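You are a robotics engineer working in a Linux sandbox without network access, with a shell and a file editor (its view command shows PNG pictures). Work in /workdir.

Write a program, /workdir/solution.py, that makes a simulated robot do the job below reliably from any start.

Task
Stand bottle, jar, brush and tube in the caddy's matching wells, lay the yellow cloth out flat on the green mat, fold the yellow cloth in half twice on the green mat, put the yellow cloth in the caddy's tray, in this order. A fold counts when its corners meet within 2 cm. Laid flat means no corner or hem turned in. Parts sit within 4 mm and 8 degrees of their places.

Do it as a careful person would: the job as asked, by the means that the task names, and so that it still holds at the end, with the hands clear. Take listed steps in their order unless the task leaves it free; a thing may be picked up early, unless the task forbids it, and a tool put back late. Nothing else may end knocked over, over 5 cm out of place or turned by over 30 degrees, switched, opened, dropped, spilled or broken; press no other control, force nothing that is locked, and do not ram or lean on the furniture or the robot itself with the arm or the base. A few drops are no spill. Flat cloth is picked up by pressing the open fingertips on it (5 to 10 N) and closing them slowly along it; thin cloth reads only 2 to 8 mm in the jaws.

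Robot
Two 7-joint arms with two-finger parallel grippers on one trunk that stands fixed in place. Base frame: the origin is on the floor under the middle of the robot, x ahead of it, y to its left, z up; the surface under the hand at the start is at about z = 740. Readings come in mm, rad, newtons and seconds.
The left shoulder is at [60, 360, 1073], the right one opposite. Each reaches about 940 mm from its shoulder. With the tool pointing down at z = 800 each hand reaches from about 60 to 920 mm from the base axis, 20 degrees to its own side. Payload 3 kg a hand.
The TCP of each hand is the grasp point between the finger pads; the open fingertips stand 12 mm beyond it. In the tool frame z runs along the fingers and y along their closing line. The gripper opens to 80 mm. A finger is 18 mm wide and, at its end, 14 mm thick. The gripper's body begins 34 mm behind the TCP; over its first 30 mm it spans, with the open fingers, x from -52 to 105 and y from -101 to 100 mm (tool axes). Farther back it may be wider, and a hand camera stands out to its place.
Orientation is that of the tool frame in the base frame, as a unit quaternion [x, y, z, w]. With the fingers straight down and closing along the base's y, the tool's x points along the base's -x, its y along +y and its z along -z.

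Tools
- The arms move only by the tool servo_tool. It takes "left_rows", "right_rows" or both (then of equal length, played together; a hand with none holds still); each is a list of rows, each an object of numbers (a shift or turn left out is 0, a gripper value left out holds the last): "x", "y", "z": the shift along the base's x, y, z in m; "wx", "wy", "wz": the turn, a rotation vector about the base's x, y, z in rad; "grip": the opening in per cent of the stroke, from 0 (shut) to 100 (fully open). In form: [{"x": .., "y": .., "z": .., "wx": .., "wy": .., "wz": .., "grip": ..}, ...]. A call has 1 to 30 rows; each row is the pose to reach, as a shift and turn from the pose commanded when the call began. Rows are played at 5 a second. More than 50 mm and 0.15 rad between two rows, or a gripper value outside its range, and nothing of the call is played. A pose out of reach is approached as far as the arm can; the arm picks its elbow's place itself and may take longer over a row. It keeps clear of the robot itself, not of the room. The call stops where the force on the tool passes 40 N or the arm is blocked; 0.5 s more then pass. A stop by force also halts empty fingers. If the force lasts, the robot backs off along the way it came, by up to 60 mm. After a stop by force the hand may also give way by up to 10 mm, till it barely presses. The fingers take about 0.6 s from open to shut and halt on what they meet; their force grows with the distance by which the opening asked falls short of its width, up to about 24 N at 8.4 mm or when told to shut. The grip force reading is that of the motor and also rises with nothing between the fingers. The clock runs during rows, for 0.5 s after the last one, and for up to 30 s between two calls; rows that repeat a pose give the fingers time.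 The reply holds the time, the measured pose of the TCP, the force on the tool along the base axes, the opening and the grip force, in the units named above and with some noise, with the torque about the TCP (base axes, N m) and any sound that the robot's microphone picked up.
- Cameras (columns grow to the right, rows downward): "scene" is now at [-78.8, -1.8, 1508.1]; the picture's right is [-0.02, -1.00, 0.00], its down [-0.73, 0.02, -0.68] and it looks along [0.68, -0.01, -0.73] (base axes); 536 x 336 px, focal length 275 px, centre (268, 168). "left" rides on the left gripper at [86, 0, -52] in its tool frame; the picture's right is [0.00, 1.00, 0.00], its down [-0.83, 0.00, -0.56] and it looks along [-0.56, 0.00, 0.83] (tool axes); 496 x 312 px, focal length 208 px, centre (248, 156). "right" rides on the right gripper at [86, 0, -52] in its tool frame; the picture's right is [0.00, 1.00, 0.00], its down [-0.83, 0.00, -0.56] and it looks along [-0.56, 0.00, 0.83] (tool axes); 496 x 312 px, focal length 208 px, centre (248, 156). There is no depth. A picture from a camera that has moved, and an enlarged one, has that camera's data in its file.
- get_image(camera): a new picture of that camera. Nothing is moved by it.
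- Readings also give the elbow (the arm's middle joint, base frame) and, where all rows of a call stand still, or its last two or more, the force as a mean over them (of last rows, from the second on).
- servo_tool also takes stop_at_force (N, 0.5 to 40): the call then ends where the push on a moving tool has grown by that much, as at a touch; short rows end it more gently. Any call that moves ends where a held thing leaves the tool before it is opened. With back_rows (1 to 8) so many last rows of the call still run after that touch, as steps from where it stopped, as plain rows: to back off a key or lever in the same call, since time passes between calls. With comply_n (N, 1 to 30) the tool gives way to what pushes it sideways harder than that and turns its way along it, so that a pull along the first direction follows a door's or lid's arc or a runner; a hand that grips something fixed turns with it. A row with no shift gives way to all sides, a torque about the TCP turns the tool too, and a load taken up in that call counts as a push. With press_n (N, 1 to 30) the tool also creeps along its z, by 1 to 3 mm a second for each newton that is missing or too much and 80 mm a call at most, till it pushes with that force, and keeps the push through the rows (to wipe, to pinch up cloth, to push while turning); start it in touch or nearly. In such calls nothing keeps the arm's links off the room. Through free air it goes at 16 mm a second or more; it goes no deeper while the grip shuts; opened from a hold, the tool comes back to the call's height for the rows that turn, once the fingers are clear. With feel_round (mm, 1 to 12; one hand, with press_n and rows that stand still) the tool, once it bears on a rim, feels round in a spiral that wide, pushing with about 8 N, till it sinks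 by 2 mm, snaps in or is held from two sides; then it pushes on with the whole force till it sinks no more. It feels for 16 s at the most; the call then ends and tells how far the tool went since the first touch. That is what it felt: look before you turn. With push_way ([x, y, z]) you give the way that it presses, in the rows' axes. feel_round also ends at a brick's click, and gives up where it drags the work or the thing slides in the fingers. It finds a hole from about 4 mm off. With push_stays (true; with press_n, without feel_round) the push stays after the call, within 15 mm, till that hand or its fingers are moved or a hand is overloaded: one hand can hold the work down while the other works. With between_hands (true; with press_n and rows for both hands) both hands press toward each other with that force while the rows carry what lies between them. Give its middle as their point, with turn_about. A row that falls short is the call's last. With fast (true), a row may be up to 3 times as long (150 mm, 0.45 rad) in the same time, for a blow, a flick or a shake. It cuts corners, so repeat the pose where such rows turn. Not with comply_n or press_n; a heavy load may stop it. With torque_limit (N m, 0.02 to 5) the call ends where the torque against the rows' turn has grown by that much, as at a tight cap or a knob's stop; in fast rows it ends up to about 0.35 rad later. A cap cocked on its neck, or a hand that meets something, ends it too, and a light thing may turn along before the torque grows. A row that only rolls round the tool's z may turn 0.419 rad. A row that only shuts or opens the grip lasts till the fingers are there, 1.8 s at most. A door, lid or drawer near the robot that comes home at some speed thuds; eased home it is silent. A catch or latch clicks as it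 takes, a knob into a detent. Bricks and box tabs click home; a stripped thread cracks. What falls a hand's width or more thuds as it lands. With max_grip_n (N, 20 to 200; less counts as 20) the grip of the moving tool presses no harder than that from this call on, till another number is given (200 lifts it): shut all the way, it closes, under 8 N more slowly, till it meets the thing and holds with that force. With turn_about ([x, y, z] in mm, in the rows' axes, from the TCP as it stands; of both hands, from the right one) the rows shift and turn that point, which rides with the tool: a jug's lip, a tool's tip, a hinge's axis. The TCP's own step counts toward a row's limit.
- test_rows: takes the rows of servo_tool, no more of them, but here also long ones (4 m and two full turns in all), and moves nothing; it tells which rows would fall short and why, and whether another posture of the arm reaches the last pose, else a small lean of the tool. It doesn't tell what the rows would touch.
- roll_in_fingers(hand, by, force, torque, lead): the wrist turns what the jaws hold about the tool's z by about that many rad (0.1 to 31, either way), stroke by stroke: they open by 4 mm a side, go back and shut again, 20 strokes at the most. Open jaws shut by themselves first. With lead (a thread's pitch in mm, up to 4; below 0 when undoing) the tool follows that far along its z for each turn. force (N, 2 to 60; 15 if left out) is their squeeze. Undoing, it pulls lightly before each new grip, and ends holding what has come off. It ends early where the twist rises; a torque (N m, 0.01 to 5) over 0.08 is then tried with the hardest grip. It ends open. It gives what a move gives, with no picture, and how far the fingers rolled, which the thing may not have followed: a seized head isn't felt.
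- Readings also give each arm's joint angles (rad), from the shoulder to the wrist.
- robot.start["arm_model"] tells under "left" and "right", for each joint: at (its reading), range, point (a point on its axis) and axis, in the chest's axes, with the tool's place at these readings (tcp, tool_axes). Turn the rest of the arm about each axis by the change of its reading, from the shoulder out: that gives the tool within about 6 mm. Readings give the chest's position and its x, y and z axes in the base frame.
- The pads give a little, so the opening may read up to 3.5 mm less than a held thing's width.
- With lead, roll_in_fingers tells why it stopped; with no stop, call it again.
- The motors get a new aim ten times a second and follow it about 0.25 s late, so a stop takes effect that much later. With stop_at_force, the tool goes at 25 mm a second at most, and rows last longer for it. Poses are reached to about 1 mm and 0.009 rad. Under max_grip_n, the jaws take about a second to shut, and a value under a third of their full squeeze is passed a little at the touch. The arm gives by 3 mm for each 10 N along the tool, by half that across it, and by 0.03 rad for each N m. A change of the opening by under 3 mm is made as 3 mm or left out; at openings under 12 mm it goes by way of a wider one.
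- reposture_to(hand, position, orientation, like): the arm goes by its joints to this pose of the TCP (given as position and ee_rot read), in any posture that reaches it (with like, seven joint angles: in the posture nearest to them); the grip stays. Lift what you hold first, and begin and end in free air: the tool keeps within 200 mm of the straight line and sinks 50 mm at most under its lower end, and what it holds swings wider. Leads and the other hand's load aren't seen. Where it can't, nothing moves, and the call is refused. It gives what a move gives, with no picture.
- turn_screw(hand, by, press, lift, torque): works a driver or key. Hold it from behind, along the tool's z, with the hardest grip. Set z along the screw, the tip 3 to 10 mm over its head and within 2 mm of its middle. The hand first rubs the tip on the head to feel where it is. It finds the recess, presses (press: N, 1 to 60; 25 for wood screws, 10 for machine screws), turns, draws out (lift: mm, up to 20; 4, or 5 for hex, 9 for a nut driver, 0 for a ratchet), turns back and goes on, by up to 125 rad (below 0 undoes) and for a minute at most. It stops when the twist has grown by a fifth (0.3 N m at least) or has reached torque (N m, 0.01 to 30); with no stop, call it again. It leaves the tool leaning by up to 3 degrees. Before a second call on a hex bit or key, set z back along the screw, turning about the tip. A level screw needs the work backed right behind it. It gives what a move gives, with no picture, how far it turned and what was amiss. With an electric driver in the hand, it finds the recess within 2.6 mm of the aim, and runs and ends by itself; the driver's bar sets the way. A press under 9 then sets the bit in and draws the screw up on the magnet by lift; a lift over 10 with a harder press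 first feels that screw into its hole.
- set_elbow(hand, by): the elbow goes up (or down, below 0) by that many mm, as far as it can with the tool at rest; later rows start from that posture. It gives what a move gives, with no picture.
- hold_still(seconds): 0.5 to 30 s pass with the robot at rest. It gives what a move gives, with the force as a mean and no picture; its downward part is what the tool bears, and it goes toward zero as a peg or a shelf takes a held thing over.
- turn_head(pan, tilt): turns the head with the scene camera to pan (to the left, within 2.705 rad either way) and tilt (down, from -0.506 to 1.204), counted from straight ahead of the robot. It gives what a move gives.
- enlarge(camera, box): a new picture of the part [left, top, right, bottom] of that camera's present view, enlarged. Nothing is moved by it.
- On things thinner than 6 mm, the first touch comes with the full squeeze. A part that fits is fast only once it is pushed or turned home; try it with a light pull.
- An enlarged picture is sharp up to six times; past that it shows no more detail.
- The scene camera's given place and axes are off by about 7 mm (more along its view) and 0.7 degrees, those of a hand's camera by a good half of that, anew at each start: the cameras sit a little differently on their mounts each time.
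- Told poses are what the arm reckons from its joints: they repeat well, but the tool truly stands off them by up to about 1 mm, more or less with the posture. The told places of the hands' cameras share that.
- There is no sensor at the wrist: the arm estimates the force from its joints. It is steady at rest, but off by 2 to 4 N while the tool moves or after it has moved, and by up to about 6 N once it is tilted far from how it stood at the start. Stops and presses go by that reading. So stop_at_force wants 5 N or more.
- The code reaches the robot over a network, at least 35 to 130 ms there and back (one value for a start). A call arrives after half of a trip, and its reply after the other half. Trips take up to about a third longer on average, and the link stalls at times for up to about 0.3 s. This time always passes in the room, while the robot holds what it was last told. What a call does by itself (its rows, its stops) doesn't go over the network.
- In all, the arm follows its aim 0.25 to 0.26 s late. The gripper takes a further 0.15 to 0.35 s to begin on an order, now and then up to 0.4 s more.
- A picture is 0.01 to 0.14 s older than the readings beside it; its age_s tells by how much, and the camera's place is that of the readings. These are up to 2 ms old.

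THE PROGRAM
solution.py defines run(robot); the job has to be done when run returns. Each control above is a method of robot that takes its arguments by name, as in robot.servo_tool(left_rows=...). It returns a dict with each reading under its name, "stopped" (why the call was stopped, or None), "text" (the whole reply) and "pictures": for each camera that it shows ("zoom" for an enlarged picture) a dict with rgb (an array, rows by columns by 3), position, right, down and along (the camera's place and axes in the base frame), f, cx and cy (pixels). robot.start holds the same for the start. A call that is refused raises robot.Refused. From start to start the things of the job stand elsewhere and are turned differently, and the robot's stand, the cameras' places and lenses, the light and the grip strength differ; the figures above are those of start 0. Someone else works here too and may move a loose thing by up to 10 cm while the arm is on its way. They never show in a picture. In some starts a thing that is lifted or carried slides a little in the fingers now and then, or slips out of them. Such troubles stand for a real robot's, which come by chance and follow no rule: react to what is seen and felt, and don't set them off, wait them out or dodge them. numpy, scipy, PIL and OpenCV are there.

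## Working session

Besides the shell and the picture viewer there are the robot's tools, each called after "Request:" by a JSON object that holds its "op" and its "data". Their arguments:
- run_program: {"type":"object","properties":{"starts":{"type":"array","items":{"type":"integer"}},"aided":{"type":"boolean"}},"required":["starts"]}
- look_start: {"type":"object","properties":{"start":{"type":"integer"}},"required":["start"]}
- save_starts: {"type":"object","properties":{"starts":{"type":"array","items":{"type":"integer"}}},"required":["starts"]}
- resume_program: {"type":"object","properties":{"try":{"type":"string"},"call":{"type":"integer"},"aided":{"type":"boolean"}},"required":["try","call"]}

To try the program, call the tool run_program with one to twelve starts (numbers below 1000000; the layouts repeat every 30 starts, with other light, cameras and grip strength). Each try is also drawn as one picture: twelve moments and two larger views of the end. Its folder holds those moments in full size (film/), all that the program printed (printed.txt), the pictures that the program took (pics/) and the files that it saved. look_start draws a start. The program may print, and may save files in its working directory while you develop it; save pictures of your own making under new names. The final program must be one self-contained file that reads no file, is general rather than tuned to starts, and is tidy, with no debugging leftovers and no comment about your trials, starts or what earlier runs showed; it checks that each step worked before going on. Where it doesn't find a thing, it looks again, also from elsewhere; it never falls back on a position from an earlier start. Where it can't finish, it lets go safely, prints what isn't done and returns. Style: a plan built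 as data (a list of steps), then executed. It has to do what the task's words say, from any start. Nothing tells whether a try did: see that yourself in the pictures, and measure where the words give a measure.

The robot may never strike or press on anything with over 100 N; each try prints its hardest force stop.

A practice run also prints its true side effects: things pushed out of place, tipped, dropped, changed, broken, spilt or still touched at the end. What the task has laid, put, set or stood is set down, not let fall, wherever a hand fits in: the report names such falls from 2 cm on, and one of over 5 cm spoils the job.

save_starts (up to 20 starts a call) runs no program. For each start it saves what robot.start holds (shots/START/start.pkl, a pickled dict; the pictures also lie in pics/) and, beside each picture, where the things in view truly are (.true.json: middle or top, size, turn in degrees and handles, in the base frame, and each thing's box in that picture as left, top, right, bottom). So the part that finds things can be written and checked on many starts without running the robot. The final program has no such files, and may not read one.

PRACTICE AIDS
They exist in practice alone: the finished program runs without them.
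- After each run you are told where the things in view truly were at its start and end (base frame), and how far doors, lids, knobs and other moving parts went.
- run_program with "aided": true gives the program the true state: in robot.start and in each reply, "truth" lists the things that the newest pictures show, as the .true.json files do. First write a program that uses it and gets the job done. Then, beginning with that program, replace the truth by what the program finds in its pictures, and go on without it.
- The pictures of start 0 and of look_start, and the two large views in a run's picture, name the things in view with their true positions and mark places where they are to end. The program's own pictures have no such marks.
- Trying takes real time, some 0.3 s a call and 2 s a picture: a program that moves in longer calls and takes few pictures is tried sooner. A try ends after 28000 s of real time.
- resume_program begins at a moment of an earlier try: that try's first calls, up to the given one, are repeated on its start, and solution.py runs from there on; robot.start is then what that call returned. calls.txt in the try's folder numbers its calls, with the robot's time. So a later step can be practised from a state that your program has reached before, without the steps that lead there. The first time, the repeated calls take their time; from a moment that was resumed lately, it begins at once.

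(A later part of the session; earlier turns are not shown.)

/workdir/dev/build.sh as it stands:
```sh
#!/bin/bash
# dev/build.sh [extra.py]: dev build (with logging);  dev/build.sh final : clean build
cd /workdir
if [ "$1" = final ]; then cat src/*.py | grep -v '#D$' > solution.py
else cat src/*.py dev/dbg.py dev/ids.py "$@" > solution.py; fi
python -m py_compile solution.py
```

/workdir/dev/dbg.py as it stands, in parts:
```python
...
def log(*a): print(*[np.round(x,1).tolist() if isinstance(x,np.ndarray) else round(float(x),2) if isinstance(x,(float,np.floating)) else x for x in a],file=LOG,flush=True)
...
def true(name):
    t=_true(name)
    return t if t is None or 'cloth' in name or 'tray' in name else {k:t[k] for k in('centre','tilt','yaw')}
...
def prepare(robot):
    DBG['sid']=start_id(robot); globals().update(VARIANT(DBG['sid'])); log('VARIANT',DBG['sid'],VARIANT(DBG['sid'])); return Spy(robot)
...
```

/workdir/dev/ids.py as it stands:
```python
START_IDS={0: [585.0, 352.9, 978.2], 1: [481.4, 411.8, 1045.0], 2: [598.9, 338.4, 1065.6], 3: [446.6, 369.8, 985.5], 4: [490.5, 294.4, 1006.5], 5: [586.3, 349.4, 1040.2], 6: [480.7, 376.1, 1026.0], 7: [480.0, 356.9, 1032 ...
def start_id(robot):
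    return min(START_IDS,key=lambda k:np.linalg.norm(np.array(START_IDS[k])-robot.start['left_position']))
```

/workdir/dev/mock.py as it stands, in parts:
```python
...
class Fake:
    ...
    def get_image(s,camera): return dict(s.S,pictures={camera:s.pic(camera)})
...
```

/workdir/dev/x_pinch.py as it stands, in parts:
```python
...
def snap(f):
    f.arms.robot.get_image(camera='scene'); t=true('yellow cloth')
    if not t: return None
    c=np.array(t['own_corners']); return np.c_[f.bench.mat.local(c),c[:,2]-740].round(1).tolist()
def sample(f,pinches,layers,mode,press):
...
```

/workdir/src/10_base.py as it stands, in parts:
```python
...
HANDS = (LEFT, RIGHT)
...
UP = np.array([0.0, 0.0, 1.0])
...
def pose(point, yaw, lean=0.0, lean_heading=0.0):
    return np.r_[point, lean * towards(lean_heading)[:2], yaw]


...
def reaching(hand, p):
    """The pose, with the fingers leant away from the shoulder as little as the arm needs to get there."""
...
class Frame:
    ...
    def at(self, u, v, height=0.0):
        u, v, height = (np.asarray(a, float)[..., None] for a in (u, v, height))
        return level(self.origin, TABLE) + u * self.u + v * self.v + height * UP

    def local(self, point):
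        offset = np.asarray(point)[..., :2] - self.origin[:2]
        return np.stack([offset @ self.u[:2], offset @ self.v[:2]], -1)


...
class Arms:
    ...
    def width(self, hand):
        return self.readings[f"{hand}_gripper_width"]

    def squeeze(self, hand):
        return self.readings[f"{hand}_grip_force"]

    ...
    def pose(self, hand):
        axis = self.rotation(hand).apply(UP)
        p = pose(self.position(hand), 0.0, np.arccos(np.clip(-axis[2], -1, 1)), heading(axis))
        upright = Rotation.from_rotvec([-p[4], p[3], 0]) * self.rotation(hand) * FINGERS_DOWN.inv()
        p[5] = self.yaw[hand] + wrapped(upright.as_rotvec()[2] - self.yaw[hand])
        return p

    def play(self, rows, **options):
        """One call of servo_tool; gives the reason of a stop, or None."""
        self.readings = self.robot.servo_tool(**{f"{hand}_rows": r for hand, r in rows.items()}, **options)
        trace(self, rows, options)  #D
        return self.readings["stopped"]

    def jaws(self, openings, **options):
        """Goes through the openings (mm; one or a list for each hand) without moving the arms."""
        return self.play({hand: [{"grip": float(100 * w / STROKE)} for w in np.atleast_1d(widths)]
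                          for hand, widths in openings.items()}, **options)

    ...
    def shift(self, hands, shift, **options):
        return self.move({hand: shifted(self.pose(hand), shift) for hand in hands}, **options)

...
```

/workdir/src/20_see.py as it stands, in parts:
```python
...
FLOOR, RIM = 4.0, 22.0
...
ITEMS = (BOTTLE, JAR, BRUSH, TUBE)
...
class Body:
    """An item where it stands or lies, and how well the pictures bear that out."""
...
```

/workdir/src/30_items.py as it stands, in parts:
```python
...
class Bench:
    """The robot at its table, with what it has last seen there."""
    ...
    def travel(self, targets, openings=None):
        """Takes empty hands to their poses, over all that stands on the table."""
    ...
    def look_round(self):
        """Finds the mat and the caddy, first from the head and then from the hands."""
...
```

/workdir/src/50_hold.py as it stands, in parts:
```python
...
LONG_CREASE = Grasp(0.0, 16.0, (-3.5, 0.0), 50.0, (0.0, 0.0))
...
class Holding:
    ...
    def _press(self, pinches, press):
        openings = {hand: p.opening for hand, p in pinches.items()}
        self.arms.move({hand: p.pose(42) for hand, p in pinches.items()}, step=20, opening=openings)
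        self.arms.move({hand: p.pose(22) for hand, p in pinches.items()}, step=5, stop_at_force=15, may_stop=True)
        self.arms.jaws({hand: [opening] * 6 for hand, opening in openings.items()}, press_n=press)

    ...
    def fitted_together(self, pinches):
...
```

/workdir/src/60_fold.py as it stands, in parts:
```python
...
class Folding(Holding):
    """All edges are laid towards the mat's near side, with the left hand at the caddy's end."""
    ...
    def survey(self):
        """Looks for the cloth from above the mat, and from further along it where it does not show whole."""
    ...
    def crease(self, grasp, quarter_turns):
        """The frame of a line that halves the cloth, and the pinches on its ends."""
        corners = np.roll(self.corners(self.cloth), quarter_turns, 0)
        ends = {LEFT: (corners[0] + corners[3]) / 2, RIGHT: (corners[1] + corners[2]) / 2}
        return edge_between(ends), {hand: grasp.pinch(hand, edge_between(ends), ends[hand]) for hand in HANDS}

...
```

Request:
{"op": "run_program", "data": {"starts": [0,1,2,3,4,5,7,8,9,13,17,24], "aided": true}}

```text
start 0: the program ran to its end; ended at 569 s after 345 calls; force stops 0; side effects: none; picture: runs/045_start0/film.png
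truly, at the start (base frame, mm): alcohol bottle middle [477.0, 152.0, 788.0], turned -45.0 degrees; flux jar middle [481.0, 7.0, 765.0], turned -45.0 degrees; dusting brush middle [407.0, 74.0, 783.0], turned -45.0 degrees; swab tube middle [548.0, 81.0, 778.0], turned -45.0 degrees; yellow cloth middle [819.0, -204.0, 758.0], its own corners [[892.0, -138.0, 741.0], [866.0, -225.0, 741.0], [788.0, -258.0, 744.0], [729.0, -131.0, 741.0]], 21% lying open; caddy's tray top [481.0, 78.0, 744.0], turned -45.0 degrees; cleaning caddy middle [506.0, 103.0, 751.0], turned -45.0 degrees
truly, at the end (base frame, mm): alcohol bottle middle [477.0, 152.0, 788.0], turned -45.0 degrees; flux jar middle [481.0, 7.0, 765.0], turned -45.0 degrees; dusting brush middle [407.0, 74.0, 783.0], turned -45.0 degrees; swab tube middle [548.0, 81.0, 778.0], turned -45.0 degrees; yellow cloth middle [697.0, -45.0, 747.0], its own corners [[622.0, 34.0, 751.0], [707.0, 45.0, 741.0], [538.0, -127.0, 743.0], [790.0, -186.0, 764.0]], 46% lying open; green mat top [827.0, -191.0, 740.0], turned -45.0 degrees; caddy's tray top [481.0, 78.0, 744.0], turned -45.0 degrees; cleaning caddy middle [506.0, 103.0, 751.0], turned -45.0 degrees

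start 1: the program ran to its end; ended at 712 s after 446 calls; force stops 0; side effects: none; picture: runs/045_start1/film.png
truly, at the start (base frame, mm): alcohol bottle middle [477.0, 223.0, 788.0], turned -45.0 degrees; flux jar middle [481.0, 78.0, 765.0], turned -45.0 degrees; dusting brush middle [407.0, 145.0, 783.0], turned -45.0 degrees; swab tube middle [548.0, 152.0, 778.0], turned -45.0 degrees; yellow cloth middle [819.0, -133.0, 758.0], its own corners [[892.0, -68.0, 741.0], [866.0, -154.0, 741.0], [788.0, -187.0, 744.0], [729.0, -60.0, 741.0]], 21% lying open; green mat top [827.0, -120.0, 740.0], turned -45.0 degrees; caddy's tray top [481.0, 148.0, 744.0], turned -45.0 degrees; cleaning caddy middle [506.0, 173.0, 751.0], turned -45.0 degrees
truly, at the end (base frame, mm): alcohol bottle middle [477.0, 223.0, 788.0], turned -45.0 degrees; flux jar middle [481.0, 78.0, 765.0], turned -45.0 degrees; dusting brush middle [407.0, 145.0, 783.0], turned -45.0 degrees; swab tube middle [548.0, 152.0, 778.0], turned -48.0 degrees; yellow cloth middle [646.0, -70.0, 744.0], its own corners [[494.0, -10.0, 748.0], [505.0, -28.0, 746.0], [710.0, -219.0, 746.0], [679.0, -218.0, 744.0]], 49% lying open; green mat top [827.0, -120.0, 740.0], turned -45.0 degrees; caddy's tray top [481.0, 148.0, 744.0], turned -45.0 degrees; cleaning caddy middle [506.0, 173.0, 751.0], turned -45.0 degrees

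start 2: the program ran to its end; ended at 561 s after 323 calls; force stops 0; side effects: none; picture: runs/045_start2/film.png
truly, at the start (base frame, mm): alcohol bottle middle [477.0, 152.0, 788.0], turned -45.0 degrees; flux jar middle [481.0, 7.0, 765.0], turned -45.0 degrees; dusting brush middle [407.0, 74.0, 783.0], turned -45.0 degrees; swab tube middle [548.0, 81.0, 778.0], turned -45.0 degrees; yellow cloth middle [819.0, -204.0, 758.0], its own corners [[892.0, -138.0, 741.0], [866.0, -225.0, 741.0], [788.0, -258.0, 744.0], [729.0, -131.0, 741.0]], 21% lying open; green mat top [827.0, -191.0, 740.0], turned -45.0 degrees; caddy's tray top [481.0, 78.0, 744.0], turned -45.0 degrees; cleaning caddy middle [506.0, 103.0, 751.0], turned -45.0 degrees
truly, at the end (base frame, mm): alcohol bottle middle [477.0, 152.0, 788.0], turned -45.0 degrees; flux jar middle [481.0, 7.0, 765.0], turned -45.0 degrees; dusting brush middle [407.0, 74.0, 783.0], turned -45.0 degrees; swab tube middle [548.0, 81.0, 778.0], turned -44.0 degrees; yellow cloth middle [696.0, -139.0, 756.0], its own corners [[722.0, -137.0, 743.0], [732.0, -52.0, 748.0], [618.0, -55.0, 741.0], [675.0, -99.0, 746.0]], 28% lying open; green mat top [827.0, -191.0, 740.0], turned -45.0 degrees; caddy's tray top [481.0, 78.0, 744.0], turned -45.0 degrees; cleaning caddy middle [506.0, 103.0, 751.0], turned -45.0 degrees

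start 3: the program ran to its end; ended at 656 s after 381 calls; force stops 0; side effects: none; picture: runs/045_start3/film.png
truly, at the start (base frame, mm): alcohol bottle middle [442.0, 187.0, 788.0], turned -45.0 degrees; flux jar middle [445.0, 42.0, 765.0], turned -45.0 degrees; dusting brush middle [371.0, 110.0, 783.0], turned -45.0 degrees; swab tube middle [513.0, 117.0, 778.0], turned -45.0 degrees; yellow cloth middle [784.0, -168.0, 758.0], its own corners [[857.0, -103.0, 741.0], [831.0, -190.0, 741.0], [752.0, -223.0, 744.0], [694.0, -95.0, 741.0]], 21% lying open; green mat top [792.0, -156.0, 740.0], turned -45.0 degrees; caddy's tray top [445.0, 113.0, 744.0], turned -45.0 degrees; cleaning caddy middle [470.0, 138.0, 751.0], turned -45.0 degrees
truly, at the end (base frame, mm): alcohol bottle middle [448.0, 181.0, 788.0], turned -45.0 degrees; flux jar middle [453.0, 36.0, 765.0], turned -44.0 degrees; dusting brush middle [378.0, 103.0, 783.0], turned -44.0 degrees; swab tube middle [521.0, 108.0, 778.0], turned -44.0 degrees; yellow cloth middle [651.0, -97.0, 749.0], its own corners [[533.0, -231.0, 717.0], [640.0, -125.0, 752.0], [730.0, 82.0, 752.0], [783.0, -126.0, 741.0]], 50% lying open; green mat top [792.0, -156.0, 740.0], turned -45.0 degrees; caddy's tray top [453.0, 105.0, 744.0], turned -44.0 degrees; cleaning caddy middle [478.0, 130.0, 751.0], turned -44.0 degrees

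start 4: the program ran to its end; ended at 621 s after 407 calls; force stops 0; side effects: none; picture: runs/045_start4/film.png
truly, at the start (base frame, mm): alcohol bottle middle [477.0, 152.0, 788.0], turned -45.0 degrees; flux jar middle [481.0, 7.0, 765.0], turned -45.0 degrees; dusting brush middle [407.0, 74.0, 783.0], turned -45.0 degrees; swab tube middle [548.0, 81.0, 778.0], turned -45.0 degrees; yellow cloth middle [819.0, -204.0, 758.0], its own corners [[892.0, -138.0, 741.0], [866.0, -225.0, 741.0], [788.0, -258.0, 744.0], [729.0, -131.0, 741.0]], 21% lying open; green mat top [827.0, -191.0, 740.0], turned -45.0 degrees; caddy's tray top [481.0, 78.0, 744.0], turned -45.0 degrees; cleaning caddy middle [506.0, 103.0, 751.0], turned -45.0 degrees
truly, at the end (base frame, mm): alcohol bottle middle [477.0, 152.0, 788.0], turned -45.0 degrees; flux jar middle [481.0, 7.0, 765.0], turned -45.0 degrees; dusting brush middle [407.0, 74.0, 783.0], turned -45.0 degrees; swab tube middle [548.0, 81.0, 778.0], turned -45.0 degrees; yellow cloth middle [692.0, -140.0, 748.0], its own corners [[700.0, -325.0, 742.0], [731.0, -202.0, 742.0], [688.0, -7.0, 743.0], [527.0, -128.0, 741.0]], 57% lying open; green mat top [827.0, -191.0, 740.0], turned -45.0 degrees; caddy's tray top [481.0, 78.0, 744.0], turned -45.0 degrees; cleaning caddy middle [506.0, 103.0, 751.0], turned -45.0 degrees

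start 5: the program crashed; ended at 247 s after 165 calls; force stops 0; side effects: bench cloth is still touched; picture: runs/045_start5/film.png
truly, at the start (base frame, mm): alcohol bottle middle [477.0, 152.0, 788.0], turned -45.0 degrees; flux jar middle [481.0, 7.0, 765.0], turned -45.0 degrees; dusting brush middle [407.0, 74.0, 783.0], turned -45.0 degrees; swab tube middle [548.0, 81.0, 778.0], turned -45.0 degrees; yellow cloth middle [819.0, -204.0, 758.0], its own corners [[892.0, -138.0, 741.0], [866.0, -225.0, 741.0], [788.0, -258.0, 744.0], [729.0, -131.0, 741.0]], 21% lying open; green mat top [827.0, -191.0, 740.0], turned -45.0 degrees; caddy's tray top [481.0, 78.0, 744.0], turned -45.0 degrees; cleaning caddy middle [506.0, 103.0, 751.0], turned -45.0 degrees
truly, at the end (base frame, mm): alcohol bottle middle [477.0, 152.0, 788.0], turned -45.0 degrees; flux jar middle [481.0, 7.0, 765.0], turned -45.0 degrees; dusting brush middle [407.0, 74.0, 783.0], turned -45.0 degrees; swab tube middle [548.0, 81.0, 778.0], turned -45.0 degrees; yellow cloth middle [710.0, -105.0, 743.0], its own corners [[665.0, 87.0, 743.0], [524.0, -128.0, 746.0], [752.0, -297.0, 742.0], [905.0, -79.0, 741.0]], 89% lying open; green mat top [827.0, -191.0, 740.0], turned -45.0 degrees; caddy's tray top [481.0, 78.0, 744.0], turned -45.0 degrees; cleaning caddy middle [506.0, 103.0, 751.0], turned -45.0 degrees
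Traceback (most recent call last):
  File "solution.py", line 2061, in run
    if not succeeds(robot,'study',partial(study,f,rng)): succeeds(robot,'let go',f.let_go)
           ~~~~~~~~^^^^^^^^^^^^^^^^^^^^^^^^^^^^^^^^^^^^
  File "solution.py", line 1891, in succeeds
    action()
    ~~~~~~^^
  File "solution.py", line 2048, in study
    try: f.fold(LONG_CREASE,0)
         ~~~~~~^^^^^^^^^^^^^^^
  File "solution.py", line 1776, in fold
    self.take(pinches, 160, aim, widths=grasp.widths)
    ~~~~~~~~~^^^^^^^^^^^^^^^^^^^^^^^^^^^^^^^^^^^^^^^^
  File "solution.py", line 1399, in take
    (pinch or self.pinch)(self.fitted_together(aimed))
    ~~~~~~~~~~~~~~~~~~~~~^^^^^^^^^^^^^^^^^^^^^^^^^^^^^
  File "solution.py", line 2045, in pinch
    sample(f,{h:replace(p,opening=op) for h,p in pinches.items()},1,rng.choice(['once','grad','rise']),rng.choice([5.,10.,16.]))
    ~~~~~~^^^^^^^^^^^^^^^^^^^^^^^^^^^^^^^^^^^^^^^^^^^^^^^^^^^^^^^^^^^^^^^^^^^^^^^^^^^^^^^^^^^^^^^^^^^^^^^^^^^^^^^^^^^^^^^^^^^^^^
  File "solution.py", line 2021, in sample
    A=f.arms; op=pinches[LEFT].opening; pinches=f.fitted_together(pinches)
                 ~~~~~~~^^^^^^
KeyError: 'left'

start 7: the program ran to its end; ended at 606 s after 353 calls; force stops 0; side effects: none; picture: runs/045_start7/film.png
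truly, at the start (base frame, mm): alcohol bottle middle [477.0, 223.0, 788.0], turned -45.0 degrees; flux jar middle [481.0, 78.0, 765.0], turned -45.0 degrees; dusting brush middle [407.0, 145.0, 783.0], turned -45.0 degrees; swab tube middle [548.0, 152.0, 778.0], turned -45.0 degrees; yellow cloth middle [819.0, -133.0, 758.0], its own corners [[892.0, -68.0, 741.0], [866.0, -154.0, 741.0], [788.0, -187.0, 744.0], [729.0, -60.0, 741.0]], 21% lying open; green mat top [827.0, -120.0, 740.0], turned -45.0 degrees; caddy's tray top [481.0, 148.0, 744.0], turned -45.0 degrees; cleaning caddy middle [506.0, 173.0, 751.0], turned -45.0 degrees
truly, at the end (base frame, mm): alcohol bottle middle [477.0, 223.0, 788.0], turned -45.0 degrees; flux jar middle [481.0, 78.0, 765.0], turned -45.0 degrees; dusting brush middle [407.0, 145.0, 783.0], turned -45.0 degrees; swab tube middle [548.0, 152.0, 778.0], turned -45.0 degrees; yellow cloth middle [709.0, -38.0, 743.0], its own corners [[681.0, 164.0, 743.0], [892.0, -30.0, 741.0], [705.0, -214.0, 745.0], [516.0, -56.0, 744.0]], 82% lying open; green mat top [827.0, -120.0, 740.0], turned -45.0 degrees; caddy's tray top [481.0, 148.0, 744.0], turned -45.0 degrees; cleaning caddy middle [506.0, 173.0, 751.0], turned -45.0 degrees

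start 8: the program crashed; ended at 396 s after 234 calls; force stops 0; side effects: bench cloth is still touched; picture: runs/045_start8/film.png
truly, at the start (base frame, mm): alcohol bottle middle [442.0, 258.0, 788.0], turned -45.0 degrees; flux jar middle [445.0, 113.0, 765.0], turned -45.0 degrees; dusting brush middle [371.0, 180.0, 783.0], turned -45.0 degrees; swab tube middle [513.0, 187.0, 778.0], turned -45.0 degrees; yellow cloth middle [784.0, -98.0, 758.0], its own corners [[857.0, -32.0, 741.0], [831.0, -119.0, 741.0], [752.0, -152.0, 744.0], [694.0, -24.0, 741.0]], 21% lying open; green mat top [792.0, -85.0, 740.0], turned -45.0 degrees; caddy's tray top [445.0, 184.0, 744.0], turned -45.0 degrees; cleaning caddy middle [470.0, 209.0, 751.0], turned -45.0 degrees
truly, at the end (base frame, mm): alcohol bottle middle [442.0, 258.0, 788.0], turned -45.0 degrees; flux jar middle [445.0, 113.0, 765.0], turned -45.0 degrees; dusting brush middle [371.0, 180.0, 783.0], turned -45.0 degrees; swab tube middle [513.0, 187.0, 778.0], turned -45.0 degrees; yellow cloth middle [674.0, -19.0, 743.0], its own corners [[873.0, -45.0, 746.0], [665.0, -180.0, 741.0], [500.0, 35.0, 754.0], [670.0, 168.0, 741.0]], 85% lying open; green mat top [792.0, -85.0, 740.0], turned -45.0 degrees; caddy's tray top [445.0, 184.0, 744.0], turned -45.0 degrees; cleaning caddy middle [470.0, 209.0, 751.0], turned -45.0 degrees
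Traceback (most recent call last):
  File "solution.py", line 2061, in run
    if not succeeds(robot,'study',partial(study,f,rng)): succeeds(robot,'let go',f.let_go)
           ~~~~~~~~^^^^^^^^^^^^^^^^^^^^^^^^^^^^^^^^^^^^
  File "solution.py", line 1891, in succeeds
    action()
    ~~~~~~^^
  File "solution.py", line 2048, in study
    try: f.fold(LONG_CREASE,0)
         ~~~~~~^^^^^^^^^^^^^^^
  File "solution.py", line 1776, in fold
    self.take(pinches, 160, aim, widths=grasp.widths)
    ~~~~~~~~~^^^^^^^^^^^^^^^^^^^^^^^^^^^^^^^^^^^^^^^^
  File "solution.py", line 1399, in take
    (pinch or self.pinch)(self.fitted_together(aimed))
    ~~~~~~~~~~~~~~~~~~~~~^^^^^^^^^^^^^^^^^^^^^^^^^^^^^
  File "solution.py", line 2045, in pinch
    sample(f,{h:replace(p,opening=op) for h,p in pinches.items()},1,rng.choice(['once','grad','rise']),rng.choice([5.,10.,16.]))
    ~~~~~~^^^^^^^^^^^^^^^^^^^^^^^^^^^^^^^^^^^^^^^^^^^^^^^^^^^^^^^^^^^^^^^^^^^^^^^^^^^^^^^^^^^^^^^^^^^^^^^^^^^^^^^^^^^^^^^^^^^^^^
  File "solution.py", line 2021, in sample
    A=f.arms; op=pinches[LEFT].opening; pinches=f.fitted_together(pinches)
                 ~~~~~~~^^^^^^
KeyError: 'left'

start 9: the program ran to its end; ended at 643 s after 378 calls; force stops 0; side effects: none; picture: runs/045_start9/film.png
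truly, at the start (base frame, mm): alcohol bottle middle [477.0, 152.0, 788.0], turned -45.0 degrees; flux jar middle [481.0, 7.0, 765.0], turned -45.0 degrees; dusting brush middle [407.0, 74.0, 783.0], turned -45.0 degrees; swab tube middle [548.0, 81.0, 778.0], turned -45.0 degrees; yellow cloth middle [819.0, -204.0, 758.0], its own corners [[892.0, -138.0, 741.0], [866.0, -225.0, 741.0], [788.0, -258.0, 744.0], [729.0, -131.0, 741.0]], 21% lying open; green mat top [827.0, -191.0, 740.0], turned -45.0 degrees; caddy's tray top [481.0, 78.0, 744.0], turned -45.0 degrees; cleaning caddy middle [506.0, 103.0, 751.0], turned -45.0 degrees
truly, at the end (base frame, mm): alcohol bottle middle [477.0, 152.0, 788.0], turned -45.0 degrees; flux jar middle [481.0, 7.0, 765.0], turned -45.0 degrees; dusting brush middle [407.0, 74.0, 783.0], turned -45.0 degrees; swab tube middle [548.0, 81.0, 778.0], turned -45.0 degrees; yellow cloth middle [673.0, -136.0, 747.0], its own corners [[558.0, -198.0, 746.0], [745.0, -318.0, 749.0], [541.0, -116.0, 751.0], [707.0, 22.0, 741.0]], 49% lying open; green mat top [827.0, -191.0, 740.0], turned -45.0 degrees; caddy's tray top [481.0, 78.0, 744.0], turned -45.0 degrees; cleaning caddy middle [506.0, 103.0, 751.0], turned -45.0 degrees

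start 13: the program ran to its end; ended at 576 s after 330 calls; force stops 0; side effects: none; picture: runs/045_start13/film.png
truly, at the start (base frame, mm): alcohol bottle middle [442.0, 187.0, 788.0], turned -45.0 degrees; flux jar middle [445.0, 42.0, 765.0], turned -45.0 degrees; dusting brush middle [371.0, 110.0, 783.0], turned -45.0 degrees; swab tube middle [513.0, 117.0, 778.0], turned -45.0 degrees; yellow cloth middle [784.0, -168.0, 758.0], its own corners [[857.0, -103.0, 741.0], [831.0, -190.0, 741.0], [752.0, -223.0, 744.0], [694.0, -95.0, 741.0]], 21% lying open; green mat top [792.0, -156.0, 740.0], turned -45.0 degrees; caddy's tray top [445.0, 113.0, 744.0], turned -45.0 degrees; cleaning caddy middle [470.0, 138.0, 751.0], turned -45.0 degrees
truly, at the end (base frame, mm): alcohol bottle middle [442.0, 187.0, 788.0], turned -45.0 degrees; flux jar middle [445.0, 42.0, 765.0], turned -45.0 degrees; dusting brush middle [371.0, 110.0, 783.0], turned -45.0 degrees; swab tube middle [513.0, 117.0, 778.0], turned -45.0 degrees; yellow cloth middle [670.0, -108.0, 747.0], its own corners [[701.0, 69.0, 748.0], [695.0, -122.0, 741.0], [680.0, -306.0, 744.0], [499.0, -84.0, 741.0]], 64% lying open; green mat top [792.0, -156.0, 740.0], turned -45.0 degrees; caddy's tray top [445.0, 113.0, 744.0], turned -45.0 degrees; cleaning caddy middle [470.0, 138.0, 751.0], turned -45.0 degrees

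start 17: the program ran to its end; ended at 691 s after 419 calls; force stops 0; side effects: none; picture: runs/045_start17/film.png
truly, at the start (base frame, mm): alcohol bottle middle [407.0, 223.0, 788.0], turned -45.0 degrees; flux jar middle [410.0, 78.0, 765.0], turned -45.0 degrees; dusting brush middle [336.0, 145.0, 783.0], turned -45.0 degrees; swab tube middle [477.0, 152.0, 778.0], turned -45.0 degrees; yellow cloth middle [749.0, -133.0, 758.0], its own corners [[822.0, -68.0, 741.0], [795.0, -154.0, 741.0], [717.0, -187.0, 744.0], [659.0, -60.0, 741.0]], 21% lying open; green mat top [757.0, -120.0, 740.0], turned -45.0 degrees; caddy's tray top [410.0, 148.0, 744.0], turned -45.0 degrees; cleaning caddy middle [435.0, 173.0, 751.0], turned -45.0 degrees
truly, at the end (base frame, mm): alcohol bottle middle [407.0, 223.0, 788.0], turned -45.0 degrees; flux jar middle [410.0, 78.0, 765.0], turned -45.0 degrees; dusting brush middle [336.0, 145.0, 783.0], turned -45.0 degrees; swab tube middle [477.0, 152.0, 778.0], turned -45.0 degrees; yellow cloth middle [566.0, -59.0, 743.0], its own corners [[599.0, -213.0, 751.0], [430.0, -12.0, 742.0], [424.0, 1.0, 741.0], [595.0, -208.0, 741.0]], 48% lying open; green mat top [757.0, -120.0, 740.0], turned -45.0 degrees; caddy's tray top [410.0, 148.0, 744.0], turned -45.0 degrees; cleaning caddy middle [435.0, 173.0, 751.0], turned -45.0 degrees

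start 24: the program ran to its end; ended at 652 s after 399 calls; force stops 0; side effects: none; picture: runs/045_start24/film.png
truly, at the start (base frame, mm): alcohol bottle middle [407.0, 223.0, 788.0], turned -45.0 degrees; flux jar middle [410.0, 78.0, 765.0], turned -45.0 degrees; dusting brush middle [336.0, 145.0, 783.0], turned -45.0 degrees; swab tube middle [477.0, 152.0, 778.0], turned -45.0 degrees; yellow cloth middle [749.0, -133.0, 758.0], its own corners [[822.0, -68.0, 741.0], [795.0, -154.0, 741.0], [717.0, -187.0, 744.0], [659.0, -60.0, 741.0]], 21% lying open; green mat top [757.0, -120.0, 740.0], turned -45.0 degrees; caddy's tray top [410.0, 148.0, 744.0], turned -45.0 degrees; cleaning caddy middle [435.0, 173.0, 751.0], turned -45.0 degrees
truly, at the end (base frame, mm): alcohol bottle middle [407.0, 223.0, 788.0], turned -45.0 degrees; flux jar middle [410.0, 78.0, 765.0], turned -45.0 degrees; dusting brush middle [336.0, 145.0, 783.0], turned -45.0 degrees; swab tube middle [477.0, 152.0, 778.0], turned -44.0 degrees; yellow cloth middle [641.0, -50.0, 747.0], its own corners [[673.0, -253.0, 753.0], [462.0, -60.0, 745.0], [651.0, 151.0, 746.0], [730.0, 2.0, 746.0]], 71% lying open; green mat top [757.0, -120.0, 740.0], turned -45.0 degrees; caddy's tray top [410.0, 148.0, 744.0], turned -45.0 degrees; cleaning caddy middle [435.0, 173.0, 751.0], turned -45.0 degrees
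```

```bash
cd /workdir; python dev/lay.py 045 | cut -c1-420; cat > dev/px.py <<'E'
import sys,re,glob,json,numpy as np
S=lambda a:' '.join('%3d'%x for x in np.round(a))
rows=[]
for run in sys.argv[2:]:
  for d in sorted(glob.glob(f'/workdir/runs/{run}_*')):
    for l in open(d+'/log.txt'):
        if not l.startswith('EXP'): continue
        e=json.loads(l[4:])
        if e['layers']!=int(sys.argv[1]) or any(s is None for s in e['S']): continue
        C=np.array(e['S']); A=C[0]; M=C[1:]-A
        if e['layers']==1:
            m=A[:,:2].mean(0); o=np.argsort([(np.arctan2(*(p[:2]-m)[::-1])+np.pi)%(2*np.pi) for p in A])
            t=' L '+' >'.join(S(x[o[[0,3]],1]) for x in M)+' | R '+' >'.join(S(x[o[[1,2]],1]) for x in M)
        else:
            o=np.argsort(A[:,0]>A[:,0].mean(),kind='stable'); o=sorted(o,key=lambda k:(A[k,0]>A[:,0].mean(),-A[k,2]))
            t=' >'.join(S(x[o,0]) for x in M)
        rows.append((e['mode'],e['press'],e['op'],'%2s #%3d at %4d w %4.1f %4.1f '%(d.split('start')[-1],e['n'],e['P'][1][2-e['layers']],*e['w'])+t))
for r in sorted(rows): print(r[0],int(r[1]),int(r[2]),r[3])
E
python dev/px.py 1 045; python dev/px.py 2 045
```

```text
0: SPREAD !stopped_in_row_14_(lef [#20:208] SPREAD [#33:414] SPREAD !a_tip_of_the_cloth_lie [#40:244] SPREAD !stopped_in_row_2_(left [#49:371] SPREAD !a_tip_of_the_cloth_lie [#57:219] SPREAD [#70:414]
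1: SPREAD [#25:636 a_18 c_88 d^22] NEAR [#31:801 c_27] in [#34:807 c_15] =FLAT@211
     SPREAD [#69:642 b^24 c^74 d_34] NEAR [#75:818 c_63] in [#77:818 c_64] =FLAT@512
    
2: SPREAD [#25:460] NEAR [#31:799 b_38 c^49] in [#36:829 c_49] =FLAT@243
     SPREAD !a_tip_of_the_cloth_lie [#68:265] SPREAD !an_arm_fell_short_of_i [#75:239]
3: SPREAD [#25:655 b^28 c_79] NEAR [#33:663 a_24 b^14 c^27] in [#41:730 b^18 c_36] SIDE [#49:830] =FLAT@349
     SPREAD [#85:428]
4: SPREAD [#23:701 b_41 c_90] NEAR [#29:846] =FLAT@165
     SPREAD [#66:604] SPREAD [#80:605] SPREAD [#94:512]
5: SPREAD [#25:526] NEAR [#33:855] =FLAT@194
    
7: SPREAD [#23:631 c_126 d^33] NEAR [#29:799 c_44] in [#31:801 c_44] =FLAT@177
     SPREAD [#66:489] NEAR [#76:737 c_30] in [#81:711]
8: SPREAD [#23:634 c_50 d^31] NEAR !the_cloth_lies_out_of_ [#25:634] NEAR !the_cloth_lies_out_of_ [#27:634 c_47 d^31] NEAR !the_cloth_lies_out_of_ [#29:634 c_47 d^30] NEAR !the_cloth_lies_out_of_ [#31:634 c_46 d^31] NEAR !the_cloth_lies_out_of_ [#33:634] SPREAD [#45:606 b_35] NEAR [#51:828 b_36] in [#53:829 b_37] =FLAT@319
     UNTIDY
9: SPREAD [#23:490 a_19 b^41 c_104 d_46] NEAR [#29:784 a^29 b^15 d_55] in [#36:791 d_49] FLIP [#41:541] NEAR [#51:859] =FLAT@338
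     SPREAD [#86:426]
13: SPREAD [#25:589] NEAR [#31:850] =FLAT@193
     SPREAD !a_tip_of_the_cloth_lie [#63:378] SPREAD [#77:571]
17: SPREAD [#23:567 a_36 c_93 d^24] NEAR [#29:657 a_25 c_14 d^33] in [#35:735 a_28 d^28] SIDE [#41:659 a_16 b_21 d_14] in [#51:743 a_21 b_28] SIDE [#57:799 a_16 c_25] in [#65:809 d^15] =FLAT@518
    
24: SPREAD [#27:670 c_76 d_20] NEAR [#35:816 c_51 d^20] in [#37:816 c_51 d^20] =FLAT@225
     SPREAD !a_tip_of_the_cloth_lie [#69:215] SPREAD !a_tip_of_the_cloth_lie [#75:193] SPREAD [#88:632]
grad 5 50 13 # 39 at  -20 w  2.4  2.4  L   2  -5 > 11 -15 >  8 -28 | R   8  -6 > 19 -14 > 20 -15
grad 5 62 17 # 73 at  -18 w  2.8  2.4  L   7  -8 > 23 -23 > 23 -27 | R  11  -6 > 27 -22 > 32 -27
grad 10 38  2 # 38 at -116 w  2.0  2.3  L  12   0 > 15  -2 >  8  -7 | R  12  -2 > 16  -4 > 17  -9
grad 10 62  4 # 31 at  -89 w  2.7  2.9  L   8  -8 > 20 -30 > 24 -32 | R  11  -6 > 32 -21 > 50 -20
grad 16 38  1 # 79 at  -94 w  2.6  2.4  L   8  -9 > 13 -14 > 14 -16 | R  14  -6 > 18 -13 > 24 -17
grad 16 50  7 # 33 at  -89 w  9.0  2.8  L  10  -6 > 19 -15 > 20 -17 | R  11  -5 > 21 -10 > 27 -11
grad 16 50  8 # 55 at  -97 w  2.6  2.7  L   6  -9 > 18 -19 > 22 -22 | R  16   3 > 25  -2 > 31  -7
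once 5 38 17 # 67 at  -98 w  2.4  2.4  L  10 -17 | R  20 -11
once 5 50  1 # 42 at  -18 w  3.4  2.4  L  14 -30 | R  12  -6
once 5 50  4 # 37 at  -11 w  3.6  2.5  L  18 -23 | R  17 -14
once 5 62  2 # 44 at  -42 w  2.9  2.0  L  25 -25 | R  17 -11
once 10 50  3 # 51 at -102 w 11.4  2.6  L  18 -16 | R  19 -15
once 16 38  3 # 57 at  -20 w  2.6  1.9  L  16 -18 | R  16 -10
once 16 38 13 # 33 at  -90 w  2.2  2.4  L  19 -22 | R  17 -13
once 16 62  8 # 61 at   -9 w  3.2  9.5  L  30 -29 | R   2 -22
once 16 62  9 # 53 at  -99 w  2.7  2.5  L  37 -26 | R  27 -23
rise 5 50  5 # 41 at  -15 w  2.3  0.0  L  -2  -8 >  4 -21 > -4 -26 | R  10   8 > 20  18 > 19  18
rise 5 62  9 # 59 at  -25 w  2.5  3.1  L  -3  -4 > 20 -20 > 16 -40 | R   6  -5 > 21 -21 > 22 -20
rise 10 38  1 # 36 at  -97 w  2.2  2.4  L  12  -1 > 16  -4 > 13 -18 | R  11   1 > 14   1 > 18   5
rise 10 38  5 # 35 at  -84 w  2.3  2.3  L   7  -8 > 11 -13 >  6 -26 | R  11  -8 > 15 -13 > 36 -31
rise 10 38 24 # 39 at  -91 w  2.5  2.3  L   8  -9 > 13 -13 > 15 -15 | R  10   0 > 14   0 > 32   1
rise 10 62  7 # 39 at  -21 w  2.8  2.4  L   7  -5 > 23 -18 > 23 -32 | R  10   0 > 29 -11 > 24 -11
rise 10 62 24 # 45 at  -24 w  3.4  2.7  L   6  -8 > 22 -24 > 24 -27 | R   8  -2 > 25  -7 > 28  -5
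rise 16 50  1 # 85 at  -40 w  2.4  2.4  L   7  -8 > 11 -14 >  8 -18 | R   9   0 > 19  -6 > 16  -6
grad 5 60  7 # 48 at -154 w  3.1  3.9   5   6  -6  -7 > 20  20 -20 -18 > 30  23 -23 -18
grad 5 60 17 # 86 at -204 w  9.4  5.2   6   5  -8  -8 > 18  14 -25 -25 > 24  18 -28 -28
grad 5 70 24 # 56 at -253 w  3.4  4.3   6   6  -5  -4 > 24  28 -23 -23 > 25  26 -27 -27
grad 5 79 17 # 84 at -248 w  4.5  4.5  11  10  -9  -9 > 35  33 -34 -34 > 36  30 -38 -37
grad 10 70  7 # 50 at -242 w  3.4  3.6   6  11  -8  -8 > 25  32 -30 -29 > 25  26 -44 -41
grad 10 70 13 # 52 at -213 w  3.1  4.6   7   6  -7  -7 > 29  28 -28 -28 > 30  28 -30 -30
grad 10 79  9 # 72 at -205 w  4.0  4.4   9   8  -1  -2 > 36  23 -25 -26 > 52  18 -28 -29
grad 16 60  4 # 50 at -208 w  3.8  6.3  10   8  -8 -11 > 25  24 -20 -25 > 27  28 -23 -31
grad 16 60 13 # 48 at -169 w  3.8  9.8  11  11  -8  -8 > 26  25 -22 -22 > 25  25 -22 -20
grad 16 79  1 # 98 at -202 w  4.4  4.2   7   9  -6  -6 > 32  33 -28 -30 > 37  40 -32 -33
grad 16 79  4 # 48 at -252 w  2.7  6.9  10  11  -8  -8 > 34  31 -32 -32 > 36  34 -32 -32
grad 16 79  7 # 52 at -198 w  3.6  4.9   9  11  -8  -9 > 41  35 -33 -32 > 36  35 -38 -38
once 5 60  2 # 57 at -209 w  3.8  3.5  25  25 -13 -16
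once 5 60  3 # 66 at -162 w  3.4  3.8  28  28 -29 -18
once 5 79  1 # 94 at -158 w  4.0  4.2  37  35 -38 -40
once 10 60 24 # 58 at -209 w  3.4  3.8  25  12 -14 -15
once 10 70  1 # 55 at -210 w 10.0  4.2  33  34 -37 -32
once 10 70 13 # 50 at -257 w  4.3  3.8  29  31 -42 -42
once 10 79  2 # 53 at -165 w  3.5  3.8  30  30 -30 -30
once 10 79  4 # 46 at -164 w 12.0  4.2  40  35 -38 -35
once 16 79  2 # 55 at -253 w  3.5  7.5  38  42 -35 -34
once 16 79 17 # 82 at -160 w  4.5  5.9  37  36 -34 -34
rise 5 60  3 # 68 at -250 w  3.4  7.7   8   9  -4  -4 > 17  15 -19 -19 > 18  16 -25 -24
rise 5 70  3 # 70 at -206 w  5.8  5.0   5   4  -7  -7 > 26  22 -28 -27 > 26  22 -32 -30
rise 5 70  9 # 70 at -249 w  3.8  3.6  10  11  -9  -8 > 25  26 -30 -30 > 27  20 -31 -31
rise 10 60 24 # 54 at -165 w  3.4  4.1   8   8  -9 -11 > 23  24 -23 -25 > 46  19 -28 -31
rise 10 70  1 # 53 at -254 w  4.0  4.0  11  13  -6  -6 > 26  20 -26 -26 > 27  21 -27 -27
rise 10 70  9 # 68 at -161 w  3.6  4.2  11  11  -8  -7 > 31  30 -28 -27 > 31  30 -30 -30
rise 16 60  1 # 51 at -166 w  3.6 11.8  10  10 -11 -10 > 23  23 -23 -22 > 23  23 -23 -22
rise 16 79  1 # 96 at -246 w  4.2  4.0  11  10  -8  -7 > 33  35 -30 -29 > 31  37 -33 -33
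```

```bash
cd /workdir; cat dev/callof.py; python dev/callof.py 045 4:29 13:31 5:33 17:79 1:49; cat dev/x_iron.py; grep -n "DONE\|shape" runs/045_start17/log.txt | tail -4 | cut -c1-200
```

```text
import sys,pickle,glob
for a in sys.argv[2:]:
    s,n=a.split(':'); d=glob.glob(f'/workdir/runs/{sys.argv[1]}_start{s}')[0]; t=pickle.load(open(d+'/views/%03d.pkl'%int(n),'rb'))['state']['time']
    print(d.split('/')[-1],n,t,[l.strip() for l in open(d+'/calls.txt') if t-.1<=float(l.split()[1])<t+2][:3])
045_start4 29 164.7 ['100 164.7 s servo_tool', '101 164.8 s get_image', '102 165.2 s get_image']
045_start13 31 192.9 ['110 192.9 s reposture_to', '111 193.0 s get_image', '112 193.7 s get_image']
045_start5 33 193.8 ['118 193.8 s servo_tool', '119 193.9 s get_image', '120 194.3 s get_image']
045_start17 79 593.3 ['360 593.3 s servo_tool', '361 593.4 s get_image', '362 593.8 s get_image']
045_start1 49 286.5 ['187 286.5 s servo_tool', '188 286.6 s get_image', '189 287.0 s get_image']
def start_id(robot): return 0
def run(robot):
    robot=prepare(robot); bench=Bench(robot); DBG['bench']=bench; f=Folding(bench); A=bench.arms
    bench.look_round(); bench.bodies={i:Body(i,bench.caddy.at(*i.well,FLOOR),UP) for i in ITEMS}; f.survey()
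    for k in range(2):
        log('ACT smooth',A.readings['time'])
        succeeds(robot,'lay',f.smooth)
        if succeeds(robot,'lay',f.check_flat): done('lay the cloth out flat',A); break
177: shape [[-241.0, -214.0], [51.0, -153.0], [-23.0, 121.0], [-297.0, 63.0]] sides [298.0, 284.0, 280.0, 283.0] stray 9 gaps [4.0, 7.0, 4.0, 4.0] trueoff [5.0, 6.0, 1.0, 13.0] meet [271.0, 282.0, 285
186: shape [[-308.0, -166.0], [-9.0, -161.0], [-10.0, -18.0], [-308.0, -20.0]] sides [298.0, 143.0, 297.0, 146.0] stray 9 gaps [6.0, 3.0, 2.0, 0.0] trueoff [9.0, 3.0, 139.0, 136.0] meet [5.0, 12.0, 28
188: shape [[-308.0, -165.0], [-10.0, -162.0], [-10.0, -19.0], [-307.0, -19.0]] sides [298.0, 143.0, 297.0, 146.0] stray 8 gaps [6.0, 3.0, 2.0, 1.0] trueoff [8.0, 4.0, 138.0, 137.0] meet [5.0, 12.0, 2
195: shape [[-321.0, -141.0], [-45.0, -172.0], [-22.0, -28.0], [-320.0, -5.0]] sides [278.0, 146.0, 299.0, 136.0] stray 11 gaps [2.0, 1.0, 7.0, 0.0] trueoff [7.0, 2.0, 147.0, 143.0] meet [12.0, 14.0, 
```

```bash
cd /workdir; cat > dev/x_clamp.py <<'E'
# how gently can the jaws hold a pleat?
def start_id(robot): return 0
def snap(f):
    f.arms.robot.get_image(camera='scene'); t=true('yellow cloth')
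    if not t: return np.full((4,3),np.nan)
    c=np.array(t['own_corners']); return np.c_[f.bench.mat.local(c),c[:,2]-740]
def flatten(f,P):
    A=f.arms; A.play({h:[{}]*6 for h in P},press_n=6.)
    A.jaws({h:np.linspace(13,min(P[h].opening+10,80),10) for h in P},press_n=6.); A.shift(P,45*UP,step=15)
def run(robot):
    robot=prepare(robot); bench=Bench(robot); DBG['bench']=bench; f=Folding(bench); A=bench.arms
    bench.look_round(); bench.bodies={i:Body(i,bench.caddy.at(*i.well,FLOOR),UP) for i in ITEMS}
    for off,last in ((0,3.),(-85,2.),(-42,1.),(0,2.5),(-85,1.5)):
        f.survey(); crease,P=f.crease(LONG_CREASE,0); P=f.fitted_together({h:replace(p,point=p.point+off*crease.v,opening=56.) for h,p in P.items()})
        bench.travel({h:reaching(h,p.pose(60)) for h,p in P.items()},dict.fromkeys(P,56))
        S=snap(f); m=S[:,:2].mean(0); o=np.argsort([(np.arctan2(*(p[:2]-m)[::-1])+np.pi)%(2*np.pi) for p in S])[[0,3,1,2]]
        def show(tag): print(off,last,tag,[(A.width(h),A.squeeze(h)) for h in HANDS],(snap(f)-S)[o,1].round().tolist(),A.readings['stopped'] or '')
        f._press(P,10.)
        A.jaws({h:np.linspace(52,last+9.6,10) for h in P},press_n=10.); show('a')
        for w in (last+6.4,last+3.2,last):
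            A.jaws({h:[w,w] for h in P},press_n=10.); show(w)
        A.shift(P,40*UP,step=8,may_stop=True); show('up'); A.shift(P,-32*UP,step=8,may_stop=True)
        flatten(f,P); show('flat')
E
dev/build.sh dev/x_clamp.py
```

```text
(no output)
```

Request:
{"op": "resume_program", "data": {"try": "045_start4", "call": 100, "aided": true}}

```text
start 4: the program ran to its end; ended at 351 s after 136 calls; force stops 0; side effects: none; picture: runs/046_start4/film.png
truly, at the start (base frame, mm): alcohol bottle middle [477.0, 152.0, 788.0], turned -45.0 degrees; flux jar middle [481.0, 7.0, 765.0], turned -45.0 degrees; dusting brush middle [407.0, 74.0, 783.0], turned -45.0 degrees; swab tube middle [548.0, 81.0, 778.0], turned -45.0 degrees; yellow cloth middle [819.0, -204.0, 758.0], its own corners [[892.0, -138.0, 741.0], [866.0, -225.0, 741.0], [788.0, -258.0, 744.0], [729.0, -131.0, 741.0]], 21% lying open; green mat top [827.0, -191.0, 740.0], turned -45.0 degrees; caddy's tray top [481.0, 78.0, 744.0], turned -45.0 degrees; cleaning caddy middle [506.0, 103.0, 751.0], turned -45.0 degrees
truly, at the end (base frame, mm): alcohol bottle middle [477.0, 152.0, 788.0], turned -45.0 degrees; flux jar middle [481.0, 7.0, 765.0], turned -45.0 degrees; dusting brush middle [407.0, 74.0, 783.0], turned -45.0 degrees; swab tube middle [548.0, 81.0, 778.0], turned -45.0 degrees; yellow cloth middle [710.0, -149.0, 743.0], its own corners [[693.0, 44.0, 748.0], [519.0, -142.0, 746.0], [728.0, -345.0, 741.0], [901.0, -154.0, 741.0]], 87% lying open; green mat top [827.0, -191.0, 740.0], turned -45.0 degrees; caddy's tray top [481.0, 78.0, 744.0], turned -45.0 degrees; cleaning caddy middle [506.0, 103.0, 751.0], turned -45.0 degrees; folded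 club t-shirt middle [1133.0, -513.0, 750.0], turned -46.0 degrees; folded club t-shirt middle [1130.0, -522.0, 771.0], turned -44.0 degrees
.0, -20.0] stopped in row 10 (right hand): the held thing left the tool; the commanded pose is now the measured one
0 3.0 9.4 [(8.8, 1.9), (12.4, 11.4)] [23.0, -25.0, 21.0, -19.0] 
0 3.0 6.2 [(6.5, 0.1), (11.3, 20.1)] [43.0, -25.0, 22.0, -18.0] 
0 3.0 3.0 [(3.8, 3.1), (11.3, 19.7)] [54.0, -28.0, 21.0, -18.0] stopped in row 2 (left hand): the held thing left the tool; the commanded pose is now the measured one
0 3.0 up [(3.8, 2.3), (11.3, 20.5)] [43.0, -39.0, 28.0, -30.0] 
0 3.0 flat [(65.5, 0.0), (65.9, 0.0)] [8.0, -32.0, -6.0, -5.0] 
-85 2.0 a [(11.8, 12.3), (10.7, 0.9)] [19.0, 3.0, 28.0, -16.0] 
-85 2.0 8.4 [(11.8, 11.8), (7.6, 0.1)] [18.0, 3.0, 30.0, -18.0] 
-85 2.0 5.2 [(5.5, 0.3), (6.1, 0.3)] [17.0, 3.0, 32.0, -20.0] stopped in row 2 (left hand): the held thing left the tool; the commanded pose is now the measured one
-85 2.0 2.0 [(3.1, 3.3), (3.1, 3.1)] [18.0, 4.0, 35.0, -20.0] 
-85 2.0 up [(3.1, 3.2), (3.1, 3.4)] [21.0, 3.0, 36.0, -25.0] 
-85 2.0 flat [(66.1, 0.0), (65.5, 0.1)] [-4.0, 4.0, 0.0, -23.0] 
-42 1.0 a [(9.9, 0.8), (11.5, 4.9)] [21.0, -3.0, 22.0, -7.0] 
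-42 1.0 7.4 [(4.2, 1.7), (5.9, 1.8)] [24.0, -4.0, 21.0, -14.0] stopped in row 1 (right hand): the held thing left the tool; the commanded pose is now the measured one
-42 1.0 4.2 [(4.6, 0.0), (4.4, 0.6)] [24.0, -4.0, 23.0, -19.0] 
-42 1.0 1.0 [(3.1, 22.9), (2.7, 23.1)] [24.0, -3.0, 23.0, -20.0] 
-42 1.0 up [(3.1, 22.9), (2.7, 22.6)] [38.0, -11.0, 35.0, -25.0] 
-42 1.0 flat [(65.7, 0.0), (66.4, 0.1)] [-8.0, 4.0, -10.0, 8.0] 
0 2.5 a [(10.1, 0.1), (10.5, 18.8)] [17.0, -18.0, 22.0, -19.0] stopped in row 10 (right hand): the held thing left the tool; the commanded pose is now the measured one
0 2.5 8.9 [(8.0, 0.8), (11.1, 7.9)] [18.0, -18.0, 23.0, -18.0] 
0 2.5 5.7 [(6.1, 0.0), (5.7, 0.1)] [16.0, -19.0, 22.0, -19.0] stopped in row 2 (right hand): the held thing left the tool; the commanded pose is now the measured one
0 2.5 2.5 [(4.2, 5.9), (2.7, 17.6)] [18.0, -20.0, 22.0, -19.0] 
0 2.5 up [(4.2, 5.4), (2.7, 17.1)] [26.0, -30.0, 28.0, -30.0] 
0 2.5 flat [(65.7, 0.1), (66.4, 0.0)] [-11.0, 9.0, -3.0, -6.0] 
-85 1.5 a [(10.3, 2.1), (12.6, 0.5)] [21.0, -24.0, 24.0, -16.0] 
-85 1.5 7.9 [(8.0, 0.0), (7.8, 0.1)] [23.0, -28.0, 27.0, -20.0] 
-85 1.5 4.7 [(4.0, 2.1), (4.2, 0.1)] [24.0, -30.0, 29.0, -20.0] 
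-85 1.5 1.5 [(3.1, 22.2), (2.7, 23.5)] [25.0, -30.0, 29.0, -20.0] 
-85 1.5 up [(3.1, 23.2), (2.7, 22.7)] [41.0, -36.0, 50.0, -28.0] 
-85 1.5 flat [(65.7, 0.1), (65.9, 0.1)] [-5.0, -35.0, -4.0, -27.0]
```

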